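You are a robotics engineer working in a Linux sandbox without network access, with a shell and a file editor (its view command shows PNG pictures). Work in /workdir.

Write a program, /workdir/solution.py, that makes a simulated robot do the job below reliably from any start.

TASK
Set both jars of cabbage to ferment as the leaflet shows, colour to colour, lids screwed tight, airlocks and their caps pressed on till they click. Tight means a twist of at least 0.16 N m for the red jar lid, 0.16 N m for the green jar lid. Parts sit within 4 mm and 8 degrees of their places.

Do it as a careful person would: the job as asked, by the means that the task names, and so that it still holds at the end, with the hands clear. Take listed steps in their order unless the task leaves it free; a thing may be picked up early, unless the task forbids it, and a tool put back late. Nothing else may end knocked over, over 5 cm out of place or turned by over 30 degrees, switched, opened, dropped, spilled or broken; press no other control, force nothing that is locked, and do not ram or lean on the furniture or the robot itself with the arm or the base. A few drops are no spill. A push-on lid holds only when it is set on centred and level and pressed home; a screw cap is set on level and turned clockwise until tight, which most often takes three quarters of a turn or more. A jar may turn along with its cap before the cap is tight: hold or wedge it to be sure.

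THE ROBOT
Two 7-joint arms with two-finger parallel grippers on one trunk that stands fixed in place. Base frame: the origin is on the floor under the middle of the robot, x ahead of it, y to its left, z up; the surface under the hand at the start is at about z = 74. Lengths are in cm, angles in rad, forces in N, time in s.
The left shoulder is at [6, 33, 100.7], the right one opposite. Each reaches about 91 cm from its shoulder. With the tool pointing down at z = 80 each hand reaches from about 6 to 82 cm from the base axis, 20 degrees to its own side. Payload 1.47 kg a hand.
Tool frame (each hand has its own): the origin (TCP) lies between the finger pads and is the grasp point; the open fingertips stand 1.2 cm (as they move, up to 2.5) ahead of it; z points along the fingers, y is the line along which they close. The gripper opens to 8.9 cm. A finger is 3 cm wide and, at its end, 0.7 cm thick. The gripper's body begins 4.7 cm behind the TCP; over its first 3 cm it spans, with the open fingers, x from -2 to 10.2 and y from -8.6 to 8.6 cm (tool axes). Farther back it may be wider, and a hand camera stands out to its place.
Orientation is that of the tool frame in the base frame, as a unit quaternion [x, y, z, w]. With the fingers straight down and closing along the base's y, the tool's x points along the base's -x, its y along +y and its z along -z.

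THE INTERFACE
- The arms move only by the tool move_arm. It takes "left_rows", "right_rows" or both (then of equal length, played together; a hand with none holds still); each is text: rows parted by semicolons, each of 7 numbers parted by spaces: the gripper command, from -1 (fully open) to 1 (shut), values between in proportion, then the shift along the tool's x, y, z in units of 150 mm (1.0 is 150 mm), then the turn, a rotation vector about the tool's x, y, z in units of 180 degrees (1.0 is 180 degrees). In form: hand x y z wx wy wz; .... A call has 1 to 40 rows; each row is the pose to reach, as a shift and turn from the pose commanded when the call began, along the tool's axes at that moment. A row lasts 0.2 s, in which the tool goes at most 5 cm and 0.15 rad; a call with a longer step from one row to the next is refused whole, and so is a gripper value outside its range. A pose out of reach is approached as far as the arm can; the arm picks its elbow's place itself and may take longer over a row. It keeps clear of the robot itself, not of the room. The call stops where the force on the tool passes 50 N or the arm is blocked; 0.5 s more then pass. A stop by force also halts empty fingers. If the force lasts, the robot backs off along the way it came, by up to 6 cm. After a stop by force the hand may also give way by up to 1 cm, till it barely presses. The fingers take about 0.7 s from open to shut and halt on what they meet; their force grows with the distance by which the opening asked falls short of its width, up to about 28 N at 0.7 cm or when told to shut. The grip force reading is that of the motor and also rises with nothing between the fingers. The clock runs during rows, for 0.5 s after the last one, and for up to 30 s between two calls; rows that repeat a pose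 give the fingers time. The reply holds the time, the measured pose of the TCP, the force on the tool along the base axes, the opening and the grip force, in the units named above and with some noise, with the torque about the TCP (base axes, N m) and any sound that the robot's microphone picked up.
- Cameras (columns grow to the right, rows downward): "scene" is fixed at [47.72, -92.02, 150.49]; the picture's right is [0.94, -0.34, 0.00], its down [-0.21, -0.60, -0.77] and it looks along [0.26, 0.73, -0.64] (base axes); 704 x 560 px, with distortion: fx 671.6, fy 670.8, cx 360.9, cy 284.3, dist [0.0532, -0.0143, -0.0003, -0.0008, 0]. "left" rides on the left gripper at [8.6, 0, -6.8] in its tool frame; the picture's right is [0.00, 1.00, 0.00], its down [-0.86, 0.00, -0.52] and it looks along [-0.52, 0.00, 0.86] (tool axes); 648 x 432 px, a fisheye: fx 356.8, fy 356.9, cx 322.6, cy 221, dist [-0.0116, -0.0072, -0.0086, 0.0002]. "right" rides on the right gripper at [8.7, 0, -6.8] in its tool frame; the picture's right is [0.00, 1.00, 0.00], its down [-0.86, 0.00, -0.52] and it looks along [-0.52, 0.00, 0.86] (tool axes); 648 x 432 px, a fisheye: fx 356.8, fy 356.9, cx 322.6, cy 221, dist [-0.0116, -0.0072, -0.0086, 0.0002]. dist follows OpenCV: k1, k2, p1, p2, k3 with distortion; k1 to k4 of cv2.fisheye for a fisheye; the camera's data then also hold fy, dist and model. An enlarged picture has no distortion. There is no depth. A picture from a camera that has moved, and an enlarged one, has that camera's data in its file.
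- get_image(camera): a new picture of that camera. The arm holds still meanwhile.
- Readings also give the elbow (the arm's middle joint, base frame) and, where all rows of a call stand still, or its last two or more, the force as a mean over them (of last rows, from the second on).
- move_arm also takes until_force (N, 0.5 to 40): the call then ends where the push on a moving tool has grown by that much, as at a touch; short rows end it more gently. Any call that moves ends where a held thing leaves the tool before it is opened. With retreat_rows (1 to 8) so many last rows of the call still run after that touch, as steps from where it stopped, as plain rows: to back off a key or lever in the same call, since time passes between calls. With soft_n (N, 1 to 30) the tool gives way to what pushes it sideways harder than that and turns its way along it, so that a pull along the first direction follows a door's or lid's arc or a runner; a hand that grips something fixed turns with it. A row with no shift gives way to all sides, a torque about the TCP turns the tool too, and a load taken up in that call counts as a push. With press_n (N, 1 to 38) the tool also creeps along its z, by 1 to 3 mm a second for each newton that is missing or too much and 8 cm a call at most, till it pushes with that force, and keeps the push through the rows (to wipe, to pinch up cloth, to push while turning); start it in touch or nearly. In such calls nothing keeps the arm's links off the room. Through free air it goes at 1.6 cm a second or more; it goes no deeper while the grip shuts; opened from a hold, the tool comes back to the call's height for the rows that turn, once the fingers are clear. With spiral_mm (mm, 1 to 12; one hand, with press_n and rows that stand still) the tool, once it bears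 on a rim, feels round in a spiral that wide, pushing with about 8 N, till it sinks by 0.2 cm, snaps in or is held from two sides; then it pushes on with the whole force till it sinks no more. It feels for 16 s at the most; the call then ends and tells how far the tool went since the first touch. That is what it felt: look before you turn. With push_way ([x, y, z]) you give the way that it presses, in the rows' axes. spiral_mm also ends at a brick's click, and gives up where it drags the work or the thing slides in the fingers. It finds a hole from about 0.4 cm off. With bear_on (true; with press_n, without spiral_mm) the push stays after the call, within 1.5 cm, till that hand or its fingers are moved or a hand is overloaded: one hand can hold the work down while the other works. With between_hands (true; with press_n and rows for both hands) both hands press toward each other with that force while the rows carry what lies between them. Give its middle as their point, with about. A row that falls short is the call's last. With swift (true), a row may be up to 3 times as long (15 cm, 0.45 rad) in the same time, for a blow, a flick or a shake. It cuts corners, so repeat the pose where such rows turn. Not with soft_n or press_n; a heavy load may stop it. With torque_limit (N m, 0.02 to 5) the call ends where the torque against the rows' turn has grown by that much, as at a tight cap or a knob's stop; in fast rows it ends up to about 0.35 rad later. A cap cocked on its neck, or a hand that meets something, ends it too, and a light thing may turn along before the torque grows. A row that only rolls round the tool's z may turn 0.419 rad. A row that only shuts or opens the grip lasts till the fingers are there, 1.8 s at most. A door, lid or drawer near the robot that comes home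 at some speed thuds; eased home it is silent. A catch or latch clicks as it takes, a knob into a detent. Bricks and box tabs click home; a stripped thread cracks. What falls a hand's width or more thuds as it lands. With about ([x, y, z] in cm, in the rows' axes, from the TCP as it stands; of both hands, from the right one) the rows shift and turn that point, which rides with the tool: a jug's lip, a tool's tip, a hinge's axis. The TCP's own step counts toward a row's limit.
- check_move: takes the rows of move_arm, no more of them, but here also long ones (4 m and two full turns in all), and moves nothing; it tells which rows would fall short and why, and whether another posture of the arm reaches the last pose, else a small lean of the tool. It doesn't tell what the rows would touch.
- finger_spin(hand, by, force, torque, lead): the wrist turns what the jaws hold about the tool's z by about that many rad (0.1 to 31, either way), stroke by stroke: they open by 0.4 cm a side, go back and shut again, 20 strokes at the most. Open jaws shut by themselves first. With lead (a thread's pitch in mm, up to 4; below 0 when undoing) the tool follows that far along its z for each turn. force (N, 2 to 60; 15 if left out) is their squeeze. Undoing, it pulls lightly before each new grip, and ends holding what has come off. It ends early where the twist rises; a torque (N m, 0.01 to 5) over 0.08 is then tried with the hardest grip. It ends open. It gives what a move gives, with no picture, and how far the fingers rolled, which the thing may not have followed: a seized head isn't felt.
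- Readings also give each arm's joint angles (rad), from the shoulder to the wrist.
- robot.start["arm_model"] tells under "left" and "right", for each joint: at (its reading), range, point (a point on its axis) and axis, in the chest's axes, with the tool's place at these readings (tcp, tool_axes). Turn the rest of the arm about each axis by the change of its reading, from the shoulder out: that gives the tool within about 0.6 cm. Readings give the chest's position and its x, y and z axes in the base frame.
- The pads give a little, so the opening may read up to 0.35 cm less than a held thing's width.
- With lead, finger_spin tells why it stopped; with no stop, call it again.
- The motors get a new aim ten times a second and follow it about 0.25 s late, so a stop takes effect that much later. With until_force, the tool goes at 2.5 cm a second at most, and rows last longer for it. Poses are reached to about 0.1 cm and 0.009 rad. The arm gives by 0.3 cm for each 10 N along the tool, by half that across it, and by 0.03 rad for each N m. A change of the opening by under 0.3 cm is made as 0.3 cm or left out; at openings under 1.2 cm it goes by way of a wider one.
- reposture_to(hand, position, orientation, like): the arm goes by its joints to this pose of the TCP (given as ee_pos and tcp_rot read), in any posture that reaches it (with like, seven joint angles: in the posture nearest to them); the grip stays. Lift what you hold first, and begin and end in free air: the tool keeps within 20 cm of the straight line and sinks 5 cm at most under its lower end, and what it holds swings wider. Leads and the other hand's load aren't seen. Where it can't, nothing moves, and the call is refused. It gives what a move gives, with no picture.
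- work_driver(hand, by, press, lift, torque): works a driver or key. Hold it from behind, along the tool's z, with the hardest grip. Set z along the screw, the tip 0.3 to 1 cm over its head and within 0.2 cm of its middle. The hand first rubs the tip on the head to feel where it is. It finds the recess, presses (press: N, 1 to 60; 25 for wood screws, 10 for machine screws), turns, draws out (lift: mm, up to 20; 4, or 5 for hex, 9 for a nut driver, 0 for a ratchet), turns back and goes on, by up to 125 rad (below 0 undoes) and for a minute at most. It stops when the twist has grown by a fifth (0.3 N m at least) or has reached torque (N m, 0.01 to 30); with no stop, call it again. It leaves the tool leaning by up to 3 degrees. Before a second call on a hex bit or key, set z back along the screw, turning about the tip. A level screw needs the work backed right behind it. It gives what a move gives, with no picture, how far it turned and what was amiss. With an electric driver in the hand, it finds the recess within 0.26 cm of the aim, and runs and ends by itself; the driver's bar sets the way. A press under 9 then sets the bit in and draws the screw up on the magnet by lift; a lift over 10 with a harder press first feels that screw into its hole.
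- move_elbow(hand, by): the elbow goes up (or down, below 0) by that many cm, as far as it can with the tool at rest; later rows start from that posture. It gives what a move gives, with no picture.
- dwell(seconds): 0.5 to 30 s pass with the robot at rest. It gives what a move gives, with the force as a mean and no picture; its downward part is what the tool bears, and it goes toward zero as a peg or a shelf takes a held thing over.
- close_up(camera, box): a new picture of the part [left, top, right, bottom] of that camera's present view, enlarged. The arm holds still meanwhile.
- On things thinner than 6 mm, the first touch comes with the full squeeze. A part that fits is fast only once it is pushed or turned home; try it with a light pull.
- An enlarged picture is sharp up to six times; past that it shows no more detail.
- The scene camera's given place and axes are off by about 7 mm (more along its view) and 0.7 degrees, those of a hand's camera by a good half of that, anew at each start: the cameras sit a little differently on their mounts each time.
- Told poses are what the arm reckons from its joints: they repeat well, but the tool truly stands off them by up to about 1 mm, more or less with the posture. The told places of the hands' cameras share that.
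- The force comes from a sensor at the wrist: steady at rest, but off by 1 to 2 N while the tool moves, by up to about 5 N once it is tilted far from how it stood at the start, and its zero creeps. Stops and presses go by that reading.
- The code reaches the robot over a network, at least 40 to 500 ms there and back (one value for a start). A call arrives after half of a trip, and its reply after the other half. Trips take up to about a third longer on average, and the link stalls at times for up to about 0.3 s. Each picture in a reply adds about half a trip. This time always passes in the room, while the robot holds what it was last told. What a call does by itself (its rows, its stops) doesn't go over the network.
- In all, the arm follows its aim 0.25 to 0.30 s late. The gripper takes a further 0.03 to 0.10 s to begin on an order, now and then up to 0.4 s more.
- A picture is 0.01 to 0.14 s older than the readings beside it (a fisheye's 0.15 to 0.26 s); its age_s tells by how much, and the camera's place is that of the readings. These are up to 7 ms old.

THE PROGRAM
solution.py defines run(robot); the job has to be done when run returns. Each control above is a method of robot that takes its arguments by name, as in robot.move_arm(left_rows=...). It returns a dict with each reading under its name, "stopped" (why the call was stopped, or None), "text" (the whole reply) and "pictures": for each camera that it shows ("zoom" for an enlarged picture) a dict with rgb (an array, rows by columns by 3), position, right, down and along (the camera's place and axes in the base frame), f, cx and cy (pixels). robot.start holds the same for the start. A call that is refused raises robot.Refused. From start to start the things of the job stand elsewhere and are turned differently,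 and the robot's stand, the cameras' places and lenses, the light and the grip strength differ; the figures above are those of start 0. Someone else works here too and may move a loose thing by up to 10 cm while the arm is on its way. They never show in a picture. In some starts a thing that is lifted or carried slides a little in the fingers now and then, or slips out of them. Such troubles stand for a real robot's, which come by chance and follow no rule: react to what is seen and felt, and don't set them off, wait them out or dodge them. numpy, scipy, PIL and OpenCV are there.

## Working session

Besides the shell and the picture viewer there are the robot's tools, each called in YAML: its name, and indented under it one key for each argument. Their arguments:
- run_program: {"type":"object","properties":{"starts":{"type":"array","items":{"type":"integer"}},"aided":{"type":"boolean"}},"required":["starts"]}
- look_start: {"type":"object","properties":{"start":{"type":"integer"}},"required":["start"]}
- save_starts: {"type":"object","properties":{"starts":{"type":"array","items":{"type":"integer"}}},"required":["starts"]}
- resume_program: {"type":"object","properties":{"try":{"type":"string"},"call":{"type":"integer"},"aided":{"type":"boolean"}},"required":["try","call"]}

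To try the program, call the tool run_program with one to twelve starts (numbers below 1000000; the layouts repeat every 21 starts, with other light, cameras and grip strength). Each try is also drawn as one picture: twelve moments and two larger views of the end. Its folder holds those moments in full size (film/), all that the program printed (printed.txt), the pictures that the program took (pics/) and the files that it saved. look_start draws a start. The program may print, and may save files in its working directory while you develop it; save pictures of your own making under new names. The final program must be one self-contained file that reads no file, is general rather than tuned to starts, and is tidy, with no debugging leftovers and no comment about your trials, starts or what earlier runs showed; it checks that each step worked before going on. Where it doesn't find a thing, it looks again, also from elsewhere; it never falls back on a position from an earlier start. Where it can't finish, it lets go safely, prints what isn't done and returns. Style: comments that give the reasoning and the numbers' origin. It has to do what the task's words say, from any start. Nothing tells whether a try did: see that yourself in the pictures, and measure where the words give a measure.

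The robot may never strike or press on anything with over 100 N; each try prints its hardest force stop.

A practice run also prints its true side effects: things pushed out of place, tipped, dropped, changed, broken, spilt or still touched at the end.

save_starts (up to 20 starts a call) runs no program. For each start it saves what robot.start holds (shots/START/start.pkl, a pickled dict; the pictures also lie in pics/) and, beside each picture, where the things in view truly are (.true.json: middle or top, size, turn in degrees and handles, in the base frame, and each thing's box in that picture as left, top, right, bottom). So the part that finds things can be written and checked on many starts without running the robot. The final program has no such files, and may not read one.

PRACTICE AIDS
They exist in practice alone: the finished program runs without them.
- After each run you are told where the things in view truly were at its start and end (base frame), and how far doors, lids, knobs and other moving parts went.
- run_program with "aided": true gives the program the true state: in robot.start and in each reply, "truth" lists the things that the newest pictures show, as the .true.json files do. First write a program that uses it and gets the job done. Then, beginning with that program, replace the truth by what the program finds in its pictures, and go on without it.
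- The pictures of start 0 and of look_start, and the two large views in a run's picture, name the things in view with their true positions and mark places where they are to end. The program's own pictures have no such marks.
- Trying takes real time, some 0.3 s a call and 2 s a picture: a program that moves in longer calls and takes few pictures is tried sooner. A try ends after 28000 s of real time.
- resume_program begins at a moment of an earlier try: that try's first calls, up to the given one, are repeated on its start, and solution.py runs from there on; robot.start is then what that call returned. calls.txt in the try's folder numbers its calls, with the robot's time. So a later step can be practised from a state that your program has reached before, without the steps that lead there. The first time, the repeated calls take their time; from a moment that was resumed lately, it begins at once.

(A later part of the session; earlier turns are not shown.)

run_program:
  starts: [0,1,2,3,4,5,6,7,8,9,10,11]
  aided: true

```text
start 0: the program ran to its end; ended at 135 s after 81 calls; force stops 0; side effects: none; picture: runs/006_start0/film.png
truly, at the start (base frame, cm): jar stand middle [63.5, -9.0, 75.6], turned -90.0 degrees; red cabbage jar middle [52.3, 14.6, 82.4], turned -35.0 degrees; glass weight middle [48.2, 0.1, 75.5], turned 88.0 degrees; airlock float middle [65.0, 22.8, 77.5], turned -90.0 degrees; white cabbage jar middle [54.3, -44.6, 82.4], turned 178.0 degrees; glass weight middle [62.4, -33.8, 77.1], turned 91.0 degrees; airlock float middle [64.5, -38.5, 77.5], turned -90.0 degrees; red jar lid middle [74.5, -9.8, 75.3], turned -156.0 degrees; red airlock middle [45.8, 28.9, 75.6], turned 105.0 degrees; red airlock cap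 middle [71.7, -38.3, 76.3], turned -12.0 degrees; green jar lid middle [51.8, -19.2, 75.3], turned 50.0 degrees; green airlock middle [88.8, -54.3, 75.6], turned -128.0 degrees; green airlock cap middle [61.5, 29.0, 76.3], turned 1.0 degrees; fermenting set right board middle [63.5, -38.5, 74.8], turned -90.0 degrees; fermenting set left board middle [64.0, 22.8, 74.8], turned -90.0 degrees
truly, at the end (base frame, cm): jar stand middle [63.5, -9.0, 75.6], turned -90.0 degrees; red cabbage jar middle [52.3, 14.6, 82.4], turned -35.0 degrees; glass weight middle [48.2, 0.1, 75.5], turned 88.0 degrees; airlock float middle [65.0, 22.8, 77.5], turned -90.0 degrees; white cabbage jar middle [54.3, -44.6, 82.4], turned 178.0 degrees; glass weight middle [62.4, -33.8, 77.1], turned 91.0 degrees; airlock float middle [64.5, -38.5, 77.5], turned -90.0 degrees; red jar lid middle [74.5, -9.8, 75.3], turned -156.0 degrees; red airlock middle [45.8, 28.9, 75.6], turned 105.0 degrees; red airlock cap middle [71.7, -38.3, 76.3], turned -12.0 degrees; green jar lid middle [51.8, -19.2, 75.3], turned 50.0 degrees; green airlock middle [88.8, -54.3, 75.6], turned -128.0 degrees; green airlock cap middle [61.5, 29.0, 76.3], turned 1.0 degrees; fermenting set left board middle [64.0, 22.8, 74.8], turned -90.0 degrees; fermenting set right board middle [63.5, -38.5, 74.8], turned -90.0 degrees

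start 1: the program ran to its end; ended at 135 s after 81 calls; force stops 0; side effects: none; picture: runs/006_start1/film.png
truly, at the start (base frame, cm): jar stand middle [64.2, -2.8, 75.6], turned -89.0 degrees; red cabbage jar middle [49.2, 27.7, 82.4], turned -114.0 degrees; glass weight middle [78.5, 40.5, 75.5], turned 64.0 degrees; airlock float middle [64.5, 25.5, 77.5], turned -90.0 degrees; white cabbage jar middle [49.9, -4.1, 80.8], turned 104.0 degrees; glass weight middle [53.4, -14.1, 75.5], turned -9.0 degrees; airlock float middle [64.5, -33.5, 77.5], turned -90.0 degrees; red jar lid middle [66.3, -50.5, 75.3], turned 110.0 degrees; red airlock middle [47.6, 4.9, 75.6], turned 129.0 degrees; red airlock cap middle [67.2, -28.3, 76.3], turned -60.0 degrees; green jar lid middle [74.6, 17.6, 76.9], turned -4.0 degrees; green airlock middle [73.9, -10.0, 75.6], turned -75.0 degrees; green airlock cap middle [62.1, 40.9, 74.7], turned -178.0 degrees; fermenting set left board middle [63.5, 25.5, 74.8], turned -90.0 degrees; fermenting set right board middle [63.5, -33.5, 74.8], turned -90.0 degrees
truly, at the end (base frame, cm): jar stand middle [64.2, -2.8, 75.6], turned -89.0 degrees; red cabbage jar middle [49.2, 27.7, 82.4], turned -114.0 degrees; glass weight middle [78.5, 40.5, 75.5], turned 64.0 degrees; airlock float middle [64.5, 25.5, 77.5], turned -90.0 degrees; white cabbage jar middle [49.9, -4.1, 80.8], turned 104.0 degrees; glass weight middle [53.4, -14.1, 75.5], turned -9.0 degrees; airlock float middle [64.5, -33.5, 77.5], turned -90.0 degrees; red jar lid middle [66.3, -50.5, 75.3], turned 110.0 degrees; red airlock middle [47.6, 4.9, 75.6], turned 129.0 degrees; red airlock cap middle [67.2, -28.3, 76.3], turned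 -60.0 degrees; green jar lid middle [74.6, 17.6, 76.9], turned -4.0 degrees; green airlock middle [73.9, -10.0, 75.6], turned -75.0 degrees; green airlock cap middle [62.1, 40.9, 74.7], turned -178.0 degrees; fermenting set left board middle [63.5, 25.5, 74.8], turned -90.0 degrees; fermenting set right board middle [63.5, -33.5, 74.8], turned -90.0 degrees

start 2: the program ran to its end; ended at 117 s after 81 calls; force stops 0; side effects: none; picture: runs/006_start2/film.png
truly, at the start (base frame, cm): jar stand middle [62.1, -3.9, 75.6], turned -93.0 degrees; red cabbage jar middle [49.2, 30.6, 82.4], turned 146.0 degrees; glass weight middle [77.1, -1.0, 75.5], turned 176.0 degrees; airlock float middle [64.1, 24.9, 77.5], turned -88.0 degrees; white cabbage jar middle [50.4, -14.5, 80.8], turned -15.0 degrees; glass weight middle [80.7, -46.0, 76.3], turned -46.0 degrees; airlock float middle [64.5, -33.5, 77.5], turned -90.0 degrees; red jar lid middle [46.9, 0.5, 75.3], turned 156.0 degrees; red airlock middle [74.3, 7.1, 75.6], turned 177.0 degrees; red airlock cap middle [56.0, -42.4, 76.3], turned 165.0 degrees; green jar lid middle [75.3, 28.8, 76.9], turned -107.0 degrees; green airlock middle [46.4, -39.1, 75.6], turned 95.0 degrees; green airlock cap middle [69.0, 42.0, 74.7], turned -142.0 degrees; fermenting set left board middle [63.1, 24.9, 74.8], turned -88.0 degrees; fermenting set right board middle [63.5, -33.5, 74.8], turned -90.0 degrees
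truly, at the end (base frame, cm): jar stand middle [62.1, -3.9, 75.6], turned -93.0 degrees; red cabbage jar middle [49.2, 30.6, 82.4], turned 146.0 degrees; glass weight middle [77.1, -1.0, 75.5], turned 176.0 degrees; airlock float middle [64.1, 24.9, 77.5], turned -88.0 degrees; white cabbage jar middle [50.4, -14.5, 80.8], turned -15.0 degrees; glass weight middle [80.7, -46.0, 76.3], turned -46.0 degrees; airlock float middle [64.5, -33.5, 77.5], turned -90.0 degrees; red jar lid middle [46.9, 0.5, 75.3], turned 156.0 degrees; red airlock middle [74.3, 7.1, 75.6], turned 177.0 degrees; red airlock cap middle [56.0, -42.4, 76.3], turned 165.0 degrees; green jar lid middle [75.3, 28.8, 76.9], turned -107.0 degrees; green airlock middle [46.4, -39.1, 75.6], turned 95.0 degrees; green airlock cap middle [69.0, 42.0, 74.7], turned -142.0 degrees; fermenting set left board middle [63.1, 24.9, 74.8], turned -88.0 degrees; fermenting set right board middle [63.5, -33.5, 74.8], turned -90.0 degrees

start 3: the program ran to its end; ended at 136 s after 81 calls; force stops 0; side effects: none; picture: runs/006_start3/film.png
truly, at the start (base frame, cm): jar stand middle [68.5, 1.0, 75.6], turned -90.0 degrees; red cabbage jar middle [94.3, 33.2, 77.0], turned -80.0 degrees; glass weight middle [74.8, 22.4, 77.1], turned -56.0 degrees; airlock float middle [69.5, 30.5, 77.5], turned -90.0 degrees; white cabbage jar middle [79.9, 6.8, 80.8], turned 103.0 degrees; glass weight middle [57.3, -6.0, 75.5], turned 108.0 degrees; airlock float middle [67.4, -29.7, 77.5], turned -99.0 degrees; red jar lid middle [64.9, -17.5, 76.9], turned 71.0 degrees; red airlock middle [53.2, 7.9, 75.6], turned 149.0 degrees; red airlock cap middle [49.7, -32.6, 75.7], turned 69.0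 degrees; green jar lid middle [70.2, 39.7, 76.9], turned 85.0 degrees; green airlock middle [80.3, -3.4, 75.6], turned -105.0 degrees; green airlock cap middle [55.0, 34.3, 76.3], turned 29.0 degrees; fermenting set right board middle [66.5, -29.5, 74.8], turned -99.0 degrees; fermenting set leaflet middle [96.6, -2.0, 87.3], turned -91.0 degrees
truly, at the end (base frame, cm): jar stand middle [68.5, 1.0, 75.6], turned -90.0 degrees; red cabbage jar middle [94.3, 33.2, 77.0], turned -80.0 degrees; glass weight middle [74.8, 22.4, 77.1], turned -56.0 degrees; airlock float middle [69.5, 30.5, 77.5], turned -90.0 degrees; white cabbage jar middle [79.9, 6.8, 80.8], turned 103.0 degrees; glass weight middle [57.3, -6.0, 75.5], turned 108.0 degrees; airlock float middle [67.4, -29.7, 77.5], turned -99.0 degrees; red jar lid middle [64.9, -17.5, 76.9], turned 71.0 degrees; red airlock middle [53.2, 7.9, 75.6], turned 149.0 degrees; red airlock cap middle [49.7, -32.6, 75.7], turned 69.0 degrees; green jar lid middle [70.2, 39.7, 76.9], turned 85.0 degrees; green airlock middle [80.3, -3.4, 75.6], turned -105.0 degrees; green airlock cap middle [55.0, 34.3, 76.3], turned 29.0 degrees; fermenting set right board middle [66.5, -29.5, 74.8], turned -99.0 degrees; fermenting set left board middle [68.5, 30.5, 74.8], turned -90.0 degrees

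start 4: the program ran to its end; ended at 127 s after 81 calls; force stops 0; side effects: none; picture: runs/006_start4/film.png
truly, at the start (base frame, cm): jar stand middle [64.9, -14.1, 75.6], turned -90.0 degrees; red cabbage jar middle [47.3, -0.8, 80.8], turned -81.0 degrees; glass weight middle [52.7, -12.6, 75.5], turned -21.0 degrees; airlock float middle [64.5, 15.5, 77.5], turned -90.0 degrees; white cabbage jar middle [88.4, -53.9, 77.0], turned -96.0 degrees; glass weight middle [59.8, -52.6, 77.1], turned -65.0 degrees; airlock float middle [64.1, -42.9, 77.5], turned -89.0 degrees; red jar lid middle [46.7, -33.0, 76.4], turned 54.0 degrees; red airlock middle [76.9, 38.3, 75.6], turned 144.0 degrees; red airlock cap middle [69.9, -53.3, 76.3], turned 84.0 degrees; green jar lid middle [57.4, 3.9, 76.9], turned 159.0 degrees; green airlock middle [80.4, -62.3, 75.6], turned -3.0 degrees; green airlock cap middle [70.4, 25.0, 76.3], turned 12.0 degrees; fermenting set left board middle [63.5, 15.5, 74.8], turned -90.0 degrees
truly, at the end (base frame, cm): jar stand middle [64.9, -14.1, 75.6], turned -90.0 degrees; red cabbage jar middle [47.3, -0.8, 80.8], turned -81.0 degrees; glass weight middle [52.7, -12.6, 75.5], turned -21.0 degrees; airlock float middle [64.5, 15.5, 77.5], turned -90.0 degrees; white cabbage jar middle [88.4, -53.9, 77.0], turned -96.0 degrees; glass weight middle [59.8, -52.6, 77.1], turned -65.0 degrees; airlock float middle [64.1, -42.9, 77.5], turned -89.0 degrees; red jar lid middle [46.7, -33.0, 76.4], turned 54.0 degrees; red airlock middle [76.9, 38.3, 75.6], turned 144.0 degrees; red airlock cap middle [69.9, -53.3, 76.3], turned 84.0 degrees; green jar lid middle [57.4, 3.9, 76.9], turned 159.0 degrees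; green airlock middle [80.4, -62.3, 75.6], turned -3.0 degrees; green airlock cap middle [70.4, 25.0, 76.3], turned 12.0 degrees; fermenting set left board middle [63.5, 15.5, 74.8], turned -90.0 degrees; fermenting set right board middle [63.1, -42.9, 74.8], turned -89.0 degrees

start 5: the program ran to its end; ended at 133 s after 81 calls; force stops 0; side effects: none; picture: runs/006_start5/film.png
truly, at the start (base frame, cm): jar stand middle [64.3, -12.9, 75.6], turned -98.0 degrees; red cabbage jar middle [58.0, 9.3, 82.4], turned -151.0 degrees; glass weight middle [49.7, 5.9, 76.3], turned 0.0 degrees; airlock float middle [63.9, 19.6, 77.5], turned -94.0 degrees; white cabbage jar middle [49.1, -48.3, 82.4], turned -136.0 degrees; glass weight middle [44.8, -23.9, 75.5], turned -76.0 degrees; airlock float middle [61.0, -40.9, 77.5], turned -90.0 degrees; red jar lid middle [61.0, -47.3, 76.9], turned -103.0 degrees; red airlock middle [85.4, 30.2, 75.6], turned 76.0 degrees; red airlock cap middle [74.9, -53.8, 75.6], turned 115.0 degrees; green jar lid middle [48.4, -3.5, 75.3], turned -179.0 degrees; green airlock middle [67.1, -57.7, 75.6], turned -161.0 degrees; green airlock cap middle [56.4, 26.9, 76.3], turned -147.0 degrees; fermenting set right board middle [60.0, -40.9, 74.8], turned -90.0 degrees; fermenting set left board middle [62.9, 19.7, 74.8], turned -94.0 degrees
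truly, at the end (base frame, cm): jar stand middle [64.3, -12.9, 75.6], turned -98.0 degrees; red cabbage jar middle [58.0, 9.3, 82.4], turned -151.0 degrees; glass weight middle [49.7, 5.9, 76.3], turned 0.0 degrees; airlock float middle [63.9, 19.6, 77.5], turned -94.0 degrees; white cabbage jar middle [49.1, -48.3, 82.4], turned -136.0 degrees; glass weight middle [44.8, -23.9, 75.5], turned -76.0 degrees; airlock float middle [61.0, -40.9, 77.5], turned -90.0 degrees; red jar lid middle [61.0, -47.3, 76.9], turned -103.0 degrees; red airlock middle [85.4, 30.2, 75.6], turned 76.0 degrees; red airlock cap middle [74.9, -53.8, 75.6], turned 115.0 degrees; green jar lid middle [48.4, -3.5, 75.3], turned -179.0 degrees; green airlock middle [67.1, -57.7, 75.6], turned -161.0 degrees; green airlock cap middle [56.4, 26.9, 76.3], turned -147.0 degrees; fermenting set left board middle [62.9, 19.7, 74.8], turned -94.0 degrees; fermenting set right board middle [60.0, -40.9, 74.8], turned -90.0 degrees

start 6: the program ran to its end; ended at 133 s after 81 calls; force stops 0; side effects: none; picture: runs/006_start6/film.png
truly, at the start (base frame, cm): jar stand middle [63.5, 1.0, 75.6], turned -90.0 degrees; red cabbage jar middle [51.4, 35.0, 82.4], turned -173.0 degrees; glass weight middle [53.2, -6.5, 75.5], turned 30.0 degrees; airlock float middle [63.2, 30.5, 77.5], turned -83.0 degrees; white cabbage jar middle [75.1, 2.4, 80.8], turned -121.0 degrees; glass weight middle [57.2, -39.2, 77.1], turned 6.0 degrees; airlock float middle [62.8, -27.8, 77.5], turned -90.0 degrees; red jar lid middle [50.1, -39.1, 76.9], turned 88.0 degrees; red airlock middle [79.6, 42.7, 75.6], turned 74.0 degrees; red airlock cap middle [49.5, -26.6, 76.3], turned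 61.0 degrees; green jar lid middle [51.2, 4.2, 75.3], turned -53.0 degrees; green airlock middle [76.9, -49.3, 75.6], turned -39.0 degrees; green airlock cap middle [61.5, 44.1, 75.7], turned -161.0 degrees; fermenting set right board middle [61.8, -27.8, 74.8], turned -90.0 degrees; fermenting set left board middle [62.2, 30.4, 74.8], turned -83.0 degrees
truly, at the end (base frame, cm): jar stand middle [63.5, 1.0, 75.6], turned -90.0 degrees; red cabbage jar middle [51.4, 35.0, 82.4], turned -173.0 degrees; glass weight middle [53.2, -6.5, 75.5], turned 30.0 degrees; airlock float middle [63.2, 30.5, 77.5], turned -83.0 degrees; white cabbage jar middle [75.1, 2.4, 80.8], turned -121.0 degrees; glass weight middle [57.2, -39.2, 77.1], turned 6.0 degrees; airlock float middle [62.8, -27.8, 77.5], turned -90.0 degrees; red jar lid middle [50.1, -39.1, 76.9], turned 88.0 degrees; red airlock middle [79.6, 42.7, 75.6], turned 74.0 degrees; red airlock cap middle [49.5, -26.6, 76.3], turned 61.0 degrees; green jar lid middle [51.2, 4.2, 75.3], turned -53.0 degrees; green airlock middle [76.9, -49.3, 75.6], turned -39.0 degrees; green airlock cap middle [61.5, 44.1, 75.7], turned -161.0 degrees; fermenting set right board middle [61.8, -27.8, 74.8], turned -90.0 degrees; fermenting set left board middle [62.2, 30.4, 74.8], turned -83.0 degrees

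start 7: the program ran to its end; ended at 110 s after 81 calls; force stops 0; side effects: none; picture: runs/006_start7/film.png
truly, at the start (base frame, cm): jar stand middle [65.9, 6.1, 75.6], turned -86.0 degrees; red cabbage jar middle [82.1, 41.9, 80.8], turned 124.0 degrees; glass weight middle [71.4, 44.7, 77.1], turned 69.0 degrees; airlock float middle [64.5, 35.5, 77.5], turned -90.0 degrees; white cabbage jar middle [67.8, -16.0, 82.4], turned -45.0 degrees; glass weight middle [66.1, -33.1, 77.1], turned 137.0 degrees; airlock float middle [63.1, -27.3, 77.5], turned -88.0 degrees; red jar lid middle [48.1, -15.5, 76.4], turned 169.0 degrees; red airlock middle [43.3, 28.4, 75.6], turned 143.0 degrees; red airlock cap middle [68.8, -41.3, 75.6], turned -13.0 degrees; green jar lid middle [49.6, 14.5, 75.3], turned 144.0 degrees; green airlock middle [83.7, -34.3, 75.6], turned -88.0 degrees; green airlock cap middle [64.9, 47.8, 76.3], turned 104.0 degrees; folded green t-shirt middle [59.1, -61.9, 79.2], turned -90.0 degrees; folded grey t-shirt middle [59.7, -62.5, 77.1], turned -89.0 degrees; folded red t-shirt middle [60.0, -62.0, 75.0], turned -91.0 degrees
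truly, at the end (base frame, cm): jar stand middle [65.9, 6.1, 75.6], turned -86.0 degrees; red cabbage jar middle [82.1, 41.9, 80.8], turned 124.0 degrees; glass weight middle [71.4, 44.7, 77.1], turned 69.0 degrees; airlock float middle [64.5, 35.5, 77.5], turned -90.0 degrees; white cabbage jar middle [67.8, -16.0, 82.4], turned -45.0 degrees; glass weight middle [66.1, -33.1, 77.1], turned 137.0 degrees; airlock float middle [63.1, -27.3, 77.5], turned -88.0 degrees; red jar lid middle [48.1, -15.5, 76.4], turned 169.0 degrees; red airlock middle [43.3, 28.4, 75.6], turned 143.0 degrees; red airlock cap middle [68.8, -41.3, 75.6], turned -13.0 degrees; green jar lid middle [49.6, 14.5, 75.3], turned 144.0 degrees; green airlock middle [83.7, -34.3, 75.6], turned -88.0 degrees; green airlock cap middle [64.9, 47.8, 76.3], turned 104.0 degrees; fermenting set right board middle [62.1, -27.4, 74.8], turned -88.0 degrees; fermenting set left board middle [63.5, 35.5, 74.8], turned -90.0 degrees

start 8: the program ran to its end; ended at 118 s after 81 calls; force stops 0; side effects: none; picture: runs/006_start8/film.png
truly, at the start (base frame, cm): jar stand middle [65.6, -2.1, 75.6], turned -95.0 degrees; red cabbage jar middle [68.4, 41.7, 82.4], turned 15.0 degrees; glass weight middle [48.5, 16.2, 76.5], turned -51.0 degrees; airlock float middle [64.1, 29.4, 77.5], turned -94.0 degrees; white cabbage jar middle [74.8, -25.3, 82.4], turned -171.0 degrees; glass weight middle [52.4, -16.9, 75.5], turned -98.0 degrees; airlock float middle [62.9, -36.2, 77.5], turned -92.0 degrees; red jar lid middle [48.3, -39.4, 76.9], turned -19.0 degrees; red airlock middle [46.2, 34.2, 75.6], turned -173.0 degrees; red airlock cap middle [45.0, -18.5, 74.7], turned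 1.0 degrees; green jar lid middle [51.1, 3.4, 75.3], turned 102.0 degrees; green airlock middle [61.1, -55.3, 75.6], turned 175.0 degrees; green airlock cap middle [59.4, 37.9, 76.3], turned 70.0 degrees; fermenting set right board middle [61.9, -36.2, 74.8], turned -92.0 degrees; fermenting set left board middle [63.1, 29.5, 74.8], turned -94.0 degrees
truly, at the end (base frame, cm): jar stand middle [65.6, -2.1, 75.6], turned -95.0 degrees; red cabbage jar middle [68.4, 41.7, 82.4], turned 15.0 degrees; glass weight middle [48.5, 16.2, 76.5], turned -51.0 degrees; airlock float middle [64.1, 29.4, 77.5], turned -94.0 degrees; white cabbage jar middle [74.8, -25.3, 82.4], turned -171.0 degrees; glass weight middle [52.4, -16.9, 75.5], turned -98.0 degrees; airlock float middle [62.9, -36.2, 77.5], turned -92.0 degrees; red jar lid middle [48.3, -39.4, 76.9], turned -19.0 degrees; red airlock middle [46.2, 34.2, 75.6], turned -173.0 degrees; red airlock cap middle [45.0, -18.5, 74.7], turned 1.0 degrees; green jar lid middle [51.1, 3.4, 75.3], turned 102.0 degrees; green airlock middle [61.1, -55.3, 75.6], turned 175.0 degrees; green airlock cap middle [59.4, 37.9, 76.3], turned 70.0 degrees; fermenting set left board middle [63.1, 29.5, 74.8], turned -94.0 degrees; fermenting set right board middle [61.9, -36.2, 74.8], turned -92.0 degrees

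start 9: the program ran to its end; ended at 117 s after 81 calls; force stops 0; side effects: none; picture: runs/006_start9/film.png
truly, at the start (base frame, cm): jar stand middle [64.2, -7.6, 75.6], turned -90.0 degrees; red cabbage jar middle [52.4, -1.2, 80.8], turned 116.0 degrees; glass weight middle [76.9, 34.7, 76.4], turned -171.0 degrees; airlock float middle [64.5, 20.5, 77.5], turned -90.0 degrees; white cabbage jar middle [76.1, 0.9, 80.8], turned -95.0 degrees; glass weight middle [76.1, -35.2, 76.4], turned -15.0 degrees; airlock float middle [60.5, -36.2, 77.5], turned -91.0 degrees; red jar lid middle [48.4, -33.7, 76.9], turned -70.0 degrees; red airlock middle [46.2, 28.1, 75.6], turned 83.0 degrees; red airlock cap middle [58.1, -28.8, 76.3], turned 132.0 degrees; green jar lid middle [53.6, -14.2, 75.3], turned 2.0 degrees; green airlock middle [60.6, -56.9, 75.6], turned -150.0 degrees; green airlock cap middle [60.3, 35.9, 74.7], turned -15.0 degrees; fermenting set right board middle [59.5, -36.2, 74.8], turned -91.0 degrees; fermenting set left board middle [63.5, 20.5, 74.8], turned -90.0 degrees
truly, at the end (base frame, cm): jar stand middle [64.2, -7.6, 75.6], turned -90.0 degrees; red cabbage jar middle [52.4, -1.2, 80.8], turned 116.0 degrees; glass weight middle [76.9, 34.7, 76.4], turned -171.0 degrees; airlock float middle [64.5, 20.5, 77.5], turned -90.0 degrees; white cabbage jar middle [76.1, 0.9, 80.8], turned -95.0 degrees; glass weight middle [76.1, -35.2, 76.4], turned -15.0 degrees; airlock float middle [60.5, -36.2, 77.5], turned -91.0 degrees; red jar lid middle [48.4, -33.7, 76.9], turned -70.0 degrees; red airlock middle [46.2, 28.1, 75.6], turned 83.0 degrees; red airlock cap middle [58.1, -28.8, 76.3], turned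 132.0 degrees; green jar lid middle [53.6, -14.2, 75.3], turned 2.0 degrees; green airlock middle [60.6, -56.9, 75.6], turned -150.0 degrees; green airlock cap middle [60.3, 35.9, 74.7], turned -15.0 degrees; fermenting set right board middle [59.5, -36.2, 74.8], turned -91.0 degrees; fermenting set left board middle [63.5, 20.5, 74.8], turned -90.0 degrees

start 10: the program ran to its end; ended at 127 s after 81 calls; force stops 0; side effects: none; picture: runs/006_start10/film.png
truly, at the start (base frame, cm): jar stand middle [63.7, 6.6, 75.6], turned -81.0 degrees; red cabbage jar middle [71.0, 59.1, 77.0], turned -176.0 degrees; glass weight middle [73.4, 31.6, 77.1], turned 125.0 degrees; airlock float middle [61.9, 35.9, 77.5], turned -88.0 degrees; white cabbage jar middle [70.0, -12.7, 82.4], turned -15.0 degrees; glass weight middle [45.6, 0.3, 75.5], turned -134.0 degrees; airlock float middle [64.5, -23.5, 77.5], turned -90.0 degrees; red jar lid middle [50.8, -14.0, 76.9], turned 61.0 degrees; red airlock middle [81.0, 39.2, 75.6], turned -108.0 degrees; red airlock cap middle [76.9, -39.5, 74.7], turned 47.0 degrees; green jar lid middle [46.8, 33.6, 76.9], turned 66.0 degrees; green airlock middle [45.9, -30.8, 75.8], turned -149.0 degrees; green airlock cap middle [44.9, 17.5, 74.7], turned -126.0 degrees; fermenting set right board middle [63.5, -23.5, 74.8], turned -90.0 degrees; fermenting set left board middle [60.9, 35.9, 74.8], turned -88.0 degrees
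truly, at the end (base frame, cm): jar stand middle [63.7, 6.6, 75.6], turned -81.0 degrees; red cabbage jar middle [71.0, 59.1, 77.0], turned -176.0 degrees; glass weight middle [73.4, 31.6, 77.1], turned 125.0 degrees; airlock float middle [61.9, 35.9, 77.5], turned -88.0 degrees; white cabbage jar middle [70.0, -12.7, 82.4], turned -15.0 degrees; glass weight middle [45.6, 0.3, 75.5], turned -134.0 degrees; airlock float middle [64.5, -23.5, 77.5], turned -90.0 degrees; red jar lid middle [50.8, -14.0, 76.9], turned 61.0 degrees; red airlock middle [81.0, 39.2, 75.6], turned -108.0 degrees; red airlock cap middle [76.9, -39.5, 74.7], turned 47.0 degrees; green jar lid middle [46.8, 33.6, 76.9], turned 66.0 degrees; green airlock middle [45.9, -30.8, 75.8], turned -149.0 degrees; green airlock cap middle [44.9, 17.5, 74.7], turned -126.0 degrees; fermenting set left board middle [60.9, 35.9, 74.8], turned -88.0 degrees; fermenting set right board middle [63.5, -23.5, 74.8], turned -90.0 degrees

start 11: the program ran to its end; ended at 130 s after 81 calls; force stops 0; side effects: none; picture: runs/006_start11/film.png
truly, at the start (base frame, cm): jar stand middle [65.8, -10.3, 75.6], turned -94.0 degrees; red cabbage jar middle [58.2, 44.7, 77.5], turned 1.0 degrees; glass weight middle [57.2, 8.5, 77.1], turned 41.0 degrees; airlock float middle [62.1, 20.3, 77.5], turned -90.0 degrees; white cabbage jar middle [72.0, -63.3, 77.5], turned -6.0 degrees; glass weight middle [57.0, -52.3, 77.1], turned 37.0 degrees; airlock float middle [60.8, -40.3, 77.5], turned -87.0 degrees; red jar lid middle [69.0, -33.2, 76.9], turned -51.0 degrees; red airlock middle [82.7, 26.0, 75.6], turned -58.0 degrees; red airlock cap middle [47.6, -18.4, 74.7], turned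 19.0 degrees; green jar lid middle [45.6, 9.6, 76.4], turned -148.0 degrees; green airlock middle [64.7, -60.5, 75.6], turned 93.0 degrees; green airlock cap middle [43.8, 24.3, 74.7], turned -79.0 degrees; fermenting set right board middle [59.8, -40.3, 74.8], turned -87.0 degrees; fermenting set left board middle [61.1, 20.3, 74.8], turned -90.0 degrees
truly, at the end (base frame, cm): jar stand middle [65.8, -10.3, 75.6], turned -94.0 degrees; red cabbage jar middle [58.2, 44.7, 77.5], turned 1.0 degrees; glass weight middle [57.2, 8.5, 77.1], turned 41.0 degrees; airlock float middle [62.1, 20.3, 77.5], turned -90.0 degrees; white cabbage jar middle [72.0, -63.3, 77.5], turned -6.0 degrees; glass weight middle [57.0, -52.3, 77.1], turned 37.0 degrees; airlock float middle [60.8, -40.3, 77.5], turned -87.0 degrees; red jar lid middle [69.0, -33.2, 76.9], turned -51.0 degrees; red airlock middle [82.7, 26.0, 75.6], turned -58.0 degrees; red airlock cap middle [47.6, -18.4, 74.7], turned 19.0 degrees; green jar lid middle [45.6, 9.6, 76.4], turned -148.0 degrees; green airlock middle [64.7, -60.5, 75.6], turned 93.0 degrees; green airlock cap middle [43.8, 24.3, 74.7], turned -79.0 degrees; fermenting set left board middle [61.1, 20.3, 74.8], turned -90.0 degrees; fermenting set right board middle [59.8, -40.3, 74.8], turned -87.0 degrees
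```

```bash
cd /workdir; grep -v None runs/006*/log.txt; ls -la --time-style=full-iso runs/006*/data.pkl | awk '{print $5,$7,$9}'; du -sh runs
```

```text
47061371 05:49:44.452183637 runs/006_start0/data.pkl
47061594 05:51:24.076188399 runs/006_start1/data.pkl
47061937 05:49:25.244182718 runs/006_start10/data.pkl
47060166 05:50:48.024186676 runs/006_start11/data.pkl
47062230 05:50:10.492184881 runs/006_start2/data.pkl
47061155 05:50:43.980186482 runs/006_start3/data.pkl
47062342 05:51:15.788188003 runs/006_start4/data.pkl
47060791 05:49:44.964183661 runs/006_start5/data.pkl
47061735 05:51:10.540187752 runs/006_start6/data.pkl
47062415 05:50:42.756186424 runs/006_start7/data.pkl
47061647 05:50:22.328185447 runs/006_start8/data.pkl
47060752 05:49:17.252182336 runs/006_start9/data.pkl
1.1G	runs
```

run_program:
  starts: [12,13,14,15,16,17,18,19]
  aided: true

```text
start 12: the program ran to its end; ended at 113 s after 81 calls; force stops 0; side effects: none; picture: runs/007_start12/film.png
truly, at the start (base frame, cm): jar stand middle [65.3, -4.9, 75.6], turned -86.0 degrees; red cabbage jar middle [69.3, 34.6, 82.4], turned -144.0 degrees; glass weight middle [48.1, 3.6, 75.5], turned 162.0 degrees; airlock float middle [61.2, 27.6, 77.5], turned -89.0 degrees; white cabbage jar middle [60.5, -41.1, 82.4], turned 157.0 degrees; glass weight middle [73.2, -48.9, 76.4], turned 161.0 degrees; airlock float middle [63.2, -34.1, 77.5], turned -93.0 degrees; red jar lid middle [43.9, -38.0, 75.3], turned 61.0 degrees; red airlock middle [54.4, 10.5, 75.6], turned -101.0 degrees; red airlock cap middle [76.0, -19.7, 74.7], turned -38.0 degrees; green jar lid middle [50.2, -7.9, 75.3], turned -115.0 degrees; green airlock middle [70.9, -41.4, 78.1], turned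 -93.0 degrees; green airlock cap middle [57.0, 20.9, 76.3], turned 83.0 degrees; fermenting set left board middle [60.2, 27.6, 74.8], turned -89.0 degrees; fermenting set right board middle [62.2, -34.0, 74.8], turned -93.0 degrees
truly, at the end (base frame, cm): jar stand middle [65.3, -4.9, 75.6], turned -86.0 degrees; red cabbage jar middle [69.3, 34.6, 82.4], turned -144.0 degrees; glass weight middle [48.1, 3.6, 75.5], turned 162.0 degrees; airlock float middle [61.2, 27.6, 77.5], turned -89.0 degrees; white cabbage jar middle [60.5, -41.1, 82.4], turned 157.0 degrees; glass weight middle [73.2, -48.9, 76.4], turned 161.0 degrees; airlock float middle [63.2, -34.1, 77.5], turned -93.0 degrees; red jar lid middle [43.9, -38.0, 75.3], turned 61.0 degrees; red airlock middle [54.4, 10.5, 75.6], turned -101.0 degrees; red airlock cap middle [76.0, -19.7, 74.7], turned -38.0 degrees; green jar lid middle [50.2, -7.9, 75.3], turned -115.0 degrees; green airlock middle [70.9, -41.4, 78.1], turned -93.0 degrees; green airlock cap middle [57.0, 20.9, 76.3], turned 83.0 degrees; fermenting set left board middle [60.2, 27.6, 74.8], turned -89.0 degrees; fermenting set right board middle [62.2, -34.0, 74.8], turned -93.0 degrees

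start 13: the program ran to its end; ended at 130 s after 81 calls; force stops 0; side effects: none; picture: runs/007_start13/film.png
truly, at the start (base frame, cm): jar stand middle [67.5, -16.0, 75.6], turned -86.0 degrees; red cabbage jar middle [60.7, 38.0, 77.0], turned 101.0 degrees; glass weight middle [56.5, 16.6, 77.1], turned 87.0 degrees; airlock float middle [64.5, 15.5, 77.5], turned -90.0 degrees; white cabbage jar middle [60.0, -52.1, 82.4], turned -101.0 degrees; glass weight middle [51.6, -54.5, 77.1], turned 94.0 degrees; airlock float middle [64.5, -43.5, 77.5], turned -90.0 degrees; red jar lid middle [49.1, -35.0, 76.9], turned -7.0 degrees; red airlock middle [73.0, 35.5, 75.6], turned 101.0 degrees; red airlock cap middle [72.6, -54.0, 76.3], turned 29.0 degrees; green jar lid middle [80.0, 19.4, 76.3], turned 144.0 degrees; green airlock middle [45.1, -44.8, 75.6], turned 126.0 degrees; green airlock cap middle [49.7, -10.4, 74.7], turned -169.0 degrees; fermenting set left board middle [63.5, 15.5, 74.8], turned -90.0 degrees
truly, at the end (base frame, cm): jar stand middle [67.5, -16.0, 75.6], turned -86.0 degrees; red cabbage jar middle [60.7, 38.0, 77.0], turned 101.0 degrees; glass weight middle [56.5, 16.6, 77.1], turned 87.0 degrees; airlock float middle [64.5, 15.5, 77.5], turned -90.0 degrees; white cabbage jar middle [60.0, -52.1, 82.4], turned -101.0 degrees; glass weight middle [51.6, -54.5, 77.1], turned 94.0 degrees; airlock float middle [64.5, -43.5, 77.5], turned -90.0 degrees; red jar lid middle [49.1, -35.0, 76.9], turned -7.0 degrees; red airlock middle [73.0, 35.5, 75.6], turned 101.0 degrees; red airlock cap middle [72.6, -54.0, 76.3], turned 29.0 degrees; green jar lid middle [80.0, 19.4, 76.3], turned 144.0 degrees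; green airlock middle [45.1, -44.8, 75.6], turned 126.0 degrees; green airlock cap middle [49.7, -10.4, 74.7], turned -169.0 degrees; fermenting set left board middle [63.5, 15.5, 74.8], turned -90.0 degrees; fermenting set right board middle [63.5, -43.5, 74.8], turned -90.0 degrees

start 14: the program ran to its end; ended at 125 s after 81 calls; force stops 0; side effects: none; picture: runs/007_start14/film.png
truly, at the start (base frame, cm): jar stand middle [64.6, 6.6, 75.6], turned -83.0 degrees; red cabbage jar middle [72.7, 28.6, 82.4], turned 7.0 degrees; glass weight middle [53.6, 9.2, 75.5], turned 95.0 degrees; airlock float middle [64.3, 39.3, 77.5], turned -91.0 degrees; white cabbage jar middle [86.2, -23.5, 77.0], turned 3.0 degrees; glass weight middle [59.5, -30.2, 77.1], turned -106.0 degrees; airlock float middle [62.3, -22.4, 77.5], turned -90.0 degrees; red jar lid middle [48.6, -17.7, 76.9], turned -167.0 degrees; red airlock middle [75.1, 19.7, 75.6], turned 88.0 degrees; red airlock cap middle [61.4, -37.2, 74.7], turned 27.0 degrees; green jar lid middle [64.7, 27.2, 76.9], turned -3.0 degrees; green airlock middle [77.3, -40.4, 75.6], turned 89.0 degrees; green airlock cap middle [49.0, 18.1, 74.7], turned 16.0 degrees; fermenting set left board middle [63.3, 39.3, 74.8], turned -91.0 degrees; fermenting set right board middle [61.3, -22.4, 74.8], turned -90.0 degrees
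truly, at the end (base frame, cm): jar stand middle [64.6, 6.6, 75.6], turned -83.0 degrees; red cabbage jar middle [72.7, 28.6, 82.4], turned 7.0 degrees; glass weight middle [53.6, 9.2, 75.5], turned 95.0 degrees; airlock float middle [64.3, 39.3, 77.5], turned -91.0 degrees; white cabbage jar middle [86.2, -23.5, 77.0], turned 3.0 degrees; glass weight middle [59.5, -30.2, 77.1], turned -106.0 degrees; airlock float middle [62.3, -22.4, 77.5], turned -90.0 degrees; red jar lid middle [48.6, -17.7, 76.9], turned -167.0 degrees; red airlock middle [75.1, 19.7, 75.6], turned 88.0 degrees; red airlock cap middle [61.4, -37.2, 74.7], turned 27.0 degrees; green jar lid middle [64.7, 27.2, 76.9], turned -3.0 degrees; green airlock middle [77.3, -40.4, 75.6], turned 89.0 degrees; green airlock cap middle [49.0, 18.1, 74.7], turned 16.0 degrees; fermenting set right board middle [61.3, -22.4, 74.8], turned -90.0 degrees; fermenting set left board middle [63.3, 39.3, 74.8], turned -91.0 degrees

start 15: the program ran to its end; ended at 115 s after 81 calls; force stops 0; side effects: none; picture: runs/007_start15/film.png
truly, at the start (base frame, cm): jar stand middle [62.5, -12.2, 75.6], turned -103.0 degrees; red cabbage jar middle [50.1, 11.9, 82.4], turned 55.0 degrees; glass weight middle [44.8, 1.6, 75.5], turned 140.0 degrees; airlock float middle [63.3, 19.9, 77.5], turned -92.0 degrees; white cabbage jar middle [85.1, -38.9, 77.0], turned -95.0 degrees; glass weight middle [74.7, -27.2, 76.3], turned -175.0 degrees; airlock float middle [62.1, -41.3, 77.5], turned -94.0 degrees; red jar lid middle [61.5, -55.4, 76.4], turned 51.0 degrees; red airlock middle [86.0, 25.9, 75.6], turned 166.0 degrees; red airlock cap middle [54.7, -31.6, 76.3], turned -64.0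 degrees; green jar lid middle [62.1, 30.2, 76.9], turned -71.0 degrees; green airlock middle [87.4, -55.4, 75.6], turned -4.0 degrees; green airlock cap middle [44.4, -6.8, 74.7], turned -53.0 degrees; fermenting set left board middle [62.3, 19.9, 74.8], turned -92.0 degrees; fermenting set right board middle [61.1, -41.2, 74.8], turned -94.0 degrees
truly, at the end (base frame, cm): jar stand middle [62.5, -12.2, 75.6], turned -103.0 degrees; red cabbage jar middle [50.1, 11.9, 82.4], turned 55.0 degrees; glass weight middle [44.8, 1.6, 75.5], turned 140.0 degrees; airlock float middle [63.3, 19.9, 77.5], turned -92.0 degrees; white cabbage jar middle [85.1, -38.9, 77.0], turned -95.0 degrees; glass weight middle [74.7, -27.2, 76.3], turned -175.0 degrees; airlock float middle [62.1, -41.3, 77.5], turned -94.0 degrees; red jar lid middle [61.5, -55.4, 76.4], turned 51.0 degrees; red airlock middle [86.0, 25.9, 75.6], turned 166.0 degrees; red airlock cap middle [54.7, -31.6, 76.3], turned -64.0 degrees; green jar lid middle [62.1, 30.2, 76.9], turned -71.0 degrees; green airlock middle [87.4, -55.4, 75.6], turned -4.0 degrees; green airlock cap middle [44.4, -6.8, 74.7], turned -53.0 degrees; fermenting set left board middle [62.3, 19.9, 74.8], turned -92.0 degrees; fermenting set right board middle [61.1, -41.2, 74.8], turned -94.0 degrees

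start 16: the program ran to its end; ended at 123 s after 81 calls; force stops 0; side effects: none; picture: runs/007_start16/film.png
truly, at the start (base frame, cm): jar stand middle [65.5, -0.5, 75.6], turned -92.0 degrees; red cabbage jar middle [50.1, 42.7, 82.4], turned 91.0 degrees; glass weight middle [73.1, 30.0, 77.1], turned 80.0 degrees; airlock float middle [62.0, 30.2, 77.5], turned -92.0 degrees; white cabbage jar middle [62.8, -52.3, 78.1], turned 7.0 degrees; glass weight middle [69.0, -18.6, 77.1], turned -6.0 degrees; airlock float middle [64.8, -29.4, 77.5], turned -87.0 degrees; red jar lid middle [49.6, 2.0, 75.3], turned 107.0 degrees; red airlock middle [80.3, 42.1, 75.6], turned -97.0 degrees; red airlock cap middle [49.5, -42.4, 75.7], turned -9.0 degrees; green jar lid middle [54.8, 24.2, 76.9], turned -21.0 degrees; green airlock middle [85.2, -25.0, 75.6], turned 95.0 degrees; green airlock cap middle [65.3, 44.4, 75.5], turned 74.0 degrees; fermenting set left board middle [61.0, 30.2, 74.8], turned -92.0 degrees
truly, at the end (base frame, cm): jar stand middle [65.5, -0.5, 75.6], turned -92.0 degrees; red cabbage jar middle [50.1, 42.7, 82.4], turned 91.0 degrees; glass weight middle [73.1, 30.0, 77.1], turned 80.0 degrees; airlock float middle [62.0, 30.2, 77.5], turned -92.0 degrees; white cabbage jar middle [62.8, -52.3, 78.1], turned 7.0 degrees; glass weight middle [69.0, -18.6, 77.1], turned -6.0 degrees; airlock float middle [64.8, -29.4, 77.5], turned -87.0 degrees; red jar lid middle [49.6, 2.0, 75.3], turned 107.0 degrees; red airlock middle [80.3, 42.1, 75.6], turned -97.0 degrees; red airlock cap middle [49.5, -42.4, 75.7], turned -9.0 degrees; green jar lid middle [54.8, 24.2, 76.9], turned -21.0 degrees; green airlock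 middle [85.2, -25.0, 75.6], turned 95.0 degrees; green airlock cap middle [65.3, 44.4, 75.5], turned 74.0 degrees; fermenting set left board middle [61.0, 30.2, 74.8], turned -92.0 degrees; fermenting set right board middle [63.8, -29.5, 74.8], turned -87.0 degrees

start 17: the program ran to its end; ended at 119 s after 81 calls; force stops 0; side effects: none; picture: runs/007_start17/film.png
truly, at the start (base frame, cm): jar stand middle [64.8, -3.0, 75.6], turned -93.0 degrees; red cabbage jar middle [70.5, 41.9, 80.8], turned 129.0 degrees; glass weight middle [76.6, 11.1, 76.4], turned -97.0 degrees; airlock float middle [65.1, 25.6, 77.5], turned -91.0 degrees; white cabbage jar middle [64.4, -47.0, 82.4], turned -104.0 degrees; glass weight middle [67.4, -28.4, 77.1], turned 15.0 degrees; airlock float middle [63.7, -34.5, 77.5], turned -86.0 degrees; red jar lid middle [46.3, -35.1, 76.4], turned -109.0 degrees; red airlock middle [46.4, 29.4, 75.6], turned -79.0 degrees; red airlock cap middle [49.8, -12.4, 74.7], turned 42.0 degrees; green jar lid middle [52.5, -1.8, 75.3], turned 132.0 degrees; green airlock middle [76.6, -8.9, 75.6], turned -44.0 degrees; green airlock cap middle [50.1, 38.9, 75.7], turned 160.0 degrees; fermenting set left board middle [64.1, 25.6, 74.8], turned -91.0 degrees; fermenting set right board middle [62.7, -34.6, 74.8], turned -86.0 degrees
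truly, at the end (base frame, cm): jar stand middle [64.8, -3.0, 75.6], turned -93.0 degrees; red cabbage jar middle [70.5, 41.9, 80.8], turned 129.0 degrees; glass weight middle [76.6, 11.1, 76.4], turned -97.0 degrees; airlock float middle [65.1, 25.6, 77.5], turned -91.0 degrees; white cabbage jar middle [64.4, -47.0, 82.4], turned -104.0 degrees; glass weight middle [67.4, -28.4, 77.1], turned 15.0 degrees; airlock float middle [63.7, -34.5, 77.5], turned -86.0 degrees; red jar lid middle [46.3, -35.1, 76.4], turned -109.0 degrees; red airlock middle [46.4, 29.4, 75.6], turned -79.0 degrees; red airlock cap middle [49.8, -12.4, 74.7], turned 42.0 degrees; green jar lid middle [52.5, -1.8, 75.3], turned 132.0 degrees; green airlock middle [76.6, -8.9, 75.6], turned -44.0 degrees; green airlock cap middle [50.1, 38.9, 75.7], turned 160.0 degrees; fermenting set left board middle [64.1, 25.6, 74.8], turned -91.0 degrees; fermenting set right board middle [62.7, -34.6, 74.8], turned -86.0 degrees

start 18: the program ran to its end; ended at 113 s after 81 calls; force stops 0; side effects: none; picture: runs/007_start18/film.png
truly, at the start (base frame, cm): jar stand middle [65.8, -4.5, 75.6], turned -110.0 degrees; red cabbage jar middle [67.8, 45.9, 80.8], turned -31.0 degrees; glass weight middle [51.1, -4.7, 75.5], turned 109.0 degrees; airlock float middle [64.2, 28.9, 77.5], turned -91.0 degrees; white cabbage jar middle [90.3, -42.7, 77.5], turned -92.0 degrees; glass weight middle [45.1, -24.8, 75.5], turned -60.0 degrees; airlock float middle [64.7, -34.5, 77.5], turned -91.0 degrees; red jar lid middle [54.4, -30.5, 76.9], turned 100.0 degrees; red airlock middle [72.3, 35.8, 78.1], turned -91.0 degrees; red airlock cap middle [70.6, -31.8, 76.3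], turned -162.0 degrees; green jar lid middle [48.5, 8.5, 75.3], turned 17.0 degrees; green airlock middle [65.9, -49.2, 75.6], turned -83.0 degrees; green airlock cap middle [69.7, 25.4, 76.3], turned 21.0 degrees; fermenting set right board middle [63.7, -34.5, 74.8], turned -91.0 degrees; fermenting set left board middle [63.2, 28.9, 74.8], turned -91.0 degrees
truly, at the end (base frame, cm): jar stand middle [65.8, -4.5, 75.6], turned -110.0 degrees; red cabbage jar middle [67.8, 45.9, 80.8], turned -31.0 degrees; glass weight middle [51.1, -4.7, 75.5], turned 109.0 degrees; airlock float middle [64.2, 28.9, 77.5], turned -91.0 degrees; white cabbage jar middle [90.3, -42.7, 77.5], turned -92.0 degrees; glass weight middle [45.1, -24.8, 75.5], turned -60.0 degrees; airlock float middle [64.7, -34.5, 77.5], turned -91.0 degrees; red jar lid middle [54.4, -30.5, 76.9], turned 100.0 degrees; red airlock middle [72.3, 35.8, 78.1], turned -91.0 degrees; red airlock cap middle [70.6, -31.8, 76.3], turned -162.0 degrees; green jar lid middle [48.5, 8.5, 75.3], turned 17.0 degrees; green airlock middle [65.9, -49.2, 75.6], turned -83.0 degrees; green airlock cap middle [69.7, 25.4, 76.3], turned 21.0 degrees; fermenting set left board middle [63.2, 28.9, 74.8], turned -91.0 degrees; fermenting set right board middle [63.7, -34.5, 74.8], turned -91.0 degrees

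start 19: the program ran to its end; ended at 151 s after 81 calls; force stops 0; side effects: none; picture: runs/007_start19/film.png
truly, at the start (base frame, cm): jar stand middle [63.5, 4.9, 75.6], turned -87.0 degrees; red cabbage jar middle [60.1, 46.6, 82.4], turned -162.0 degrees; glass weight middle [52.5, 28.2, 77.1], turned -122.0 degrees; airlock float middle [62.2, 34.2, 77.5], turned -95.0 degrees; white cabbage jar middle [58.3, -27.5, 82.4], turned -180.0 degrees; glass weight middle [47.2, -22.0, 76.5], turned 109.0 degrees; airlock float middle [64.5, -23.5, 77.5], turned -90.0 degrees; red jar lid middle [60.6, -39.9, 75.3], turned -47.0 degrees; red airlock middle [83.8, 42.8, 75.6], turned 79.0 degrees; red airlock cap middle [45.1, -14.6, 74.7], turned -5.0 degrees; green jar lid middle [46.7, 46.6, 76.3], turned 112.0 degrees; green airlock middle [76.5, -1.4, 75.6], turned 17.0 degrees; green airlock cap middle [74.9, 32.9, 76.3], turned -97.0 degrees; fermenting set left board middle [61.2, 34.3, 74.8], turned -95.0 degrees; fermenting set right board middle [63.5, -23.5, 74.8], turned -90.0 degrees
truly, at the end (base frame, cm): jar stand middle [63.5, 4.9, 75.6], turned -87.0 degrees; red cabbage jar middle [60.1, 46.6, 82.4], turned -162.0 degrees; glass weight middle [52.5, 28.2, 77.1], turned -122.0 degrees; airlock float middle [62.2, 34.2, 77.5], turned -95.0 degrees; white cabbage jar middle [58.3, -27.5, 82.4], turned -180.0 degrees; glass weight middle [47.2, -22.0, 76.5], turned 109.0 degrees; airlock float middle [64.5, -23.5, 77.5], turned -90.0 degrees; red jar lid middle [60.6, -39.9, 75.3], turned -47.0 degrees; red airlock middle [83.8, 42.8, 75.6], turned 79.0 degrees; red airlock cap middle [45.1, -14.6, 74.7],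 turned -5.0 degrees; green jar lid middle [46.7, 46.6, 76.3], turned 112.0 degrees; green airlock middle [76.5, -1.4, 75.6], turned 17.0 degrees; green airlock cap middle [74.9, 32.9, 76.3], turned -97.0 degrees; fermenting set left board middle [61.2, 34.3, 74.8], turned -95.0 degrees; fermenting set right board middle [63.5, -23.5, 74.8], turned -90.0 degrees
```

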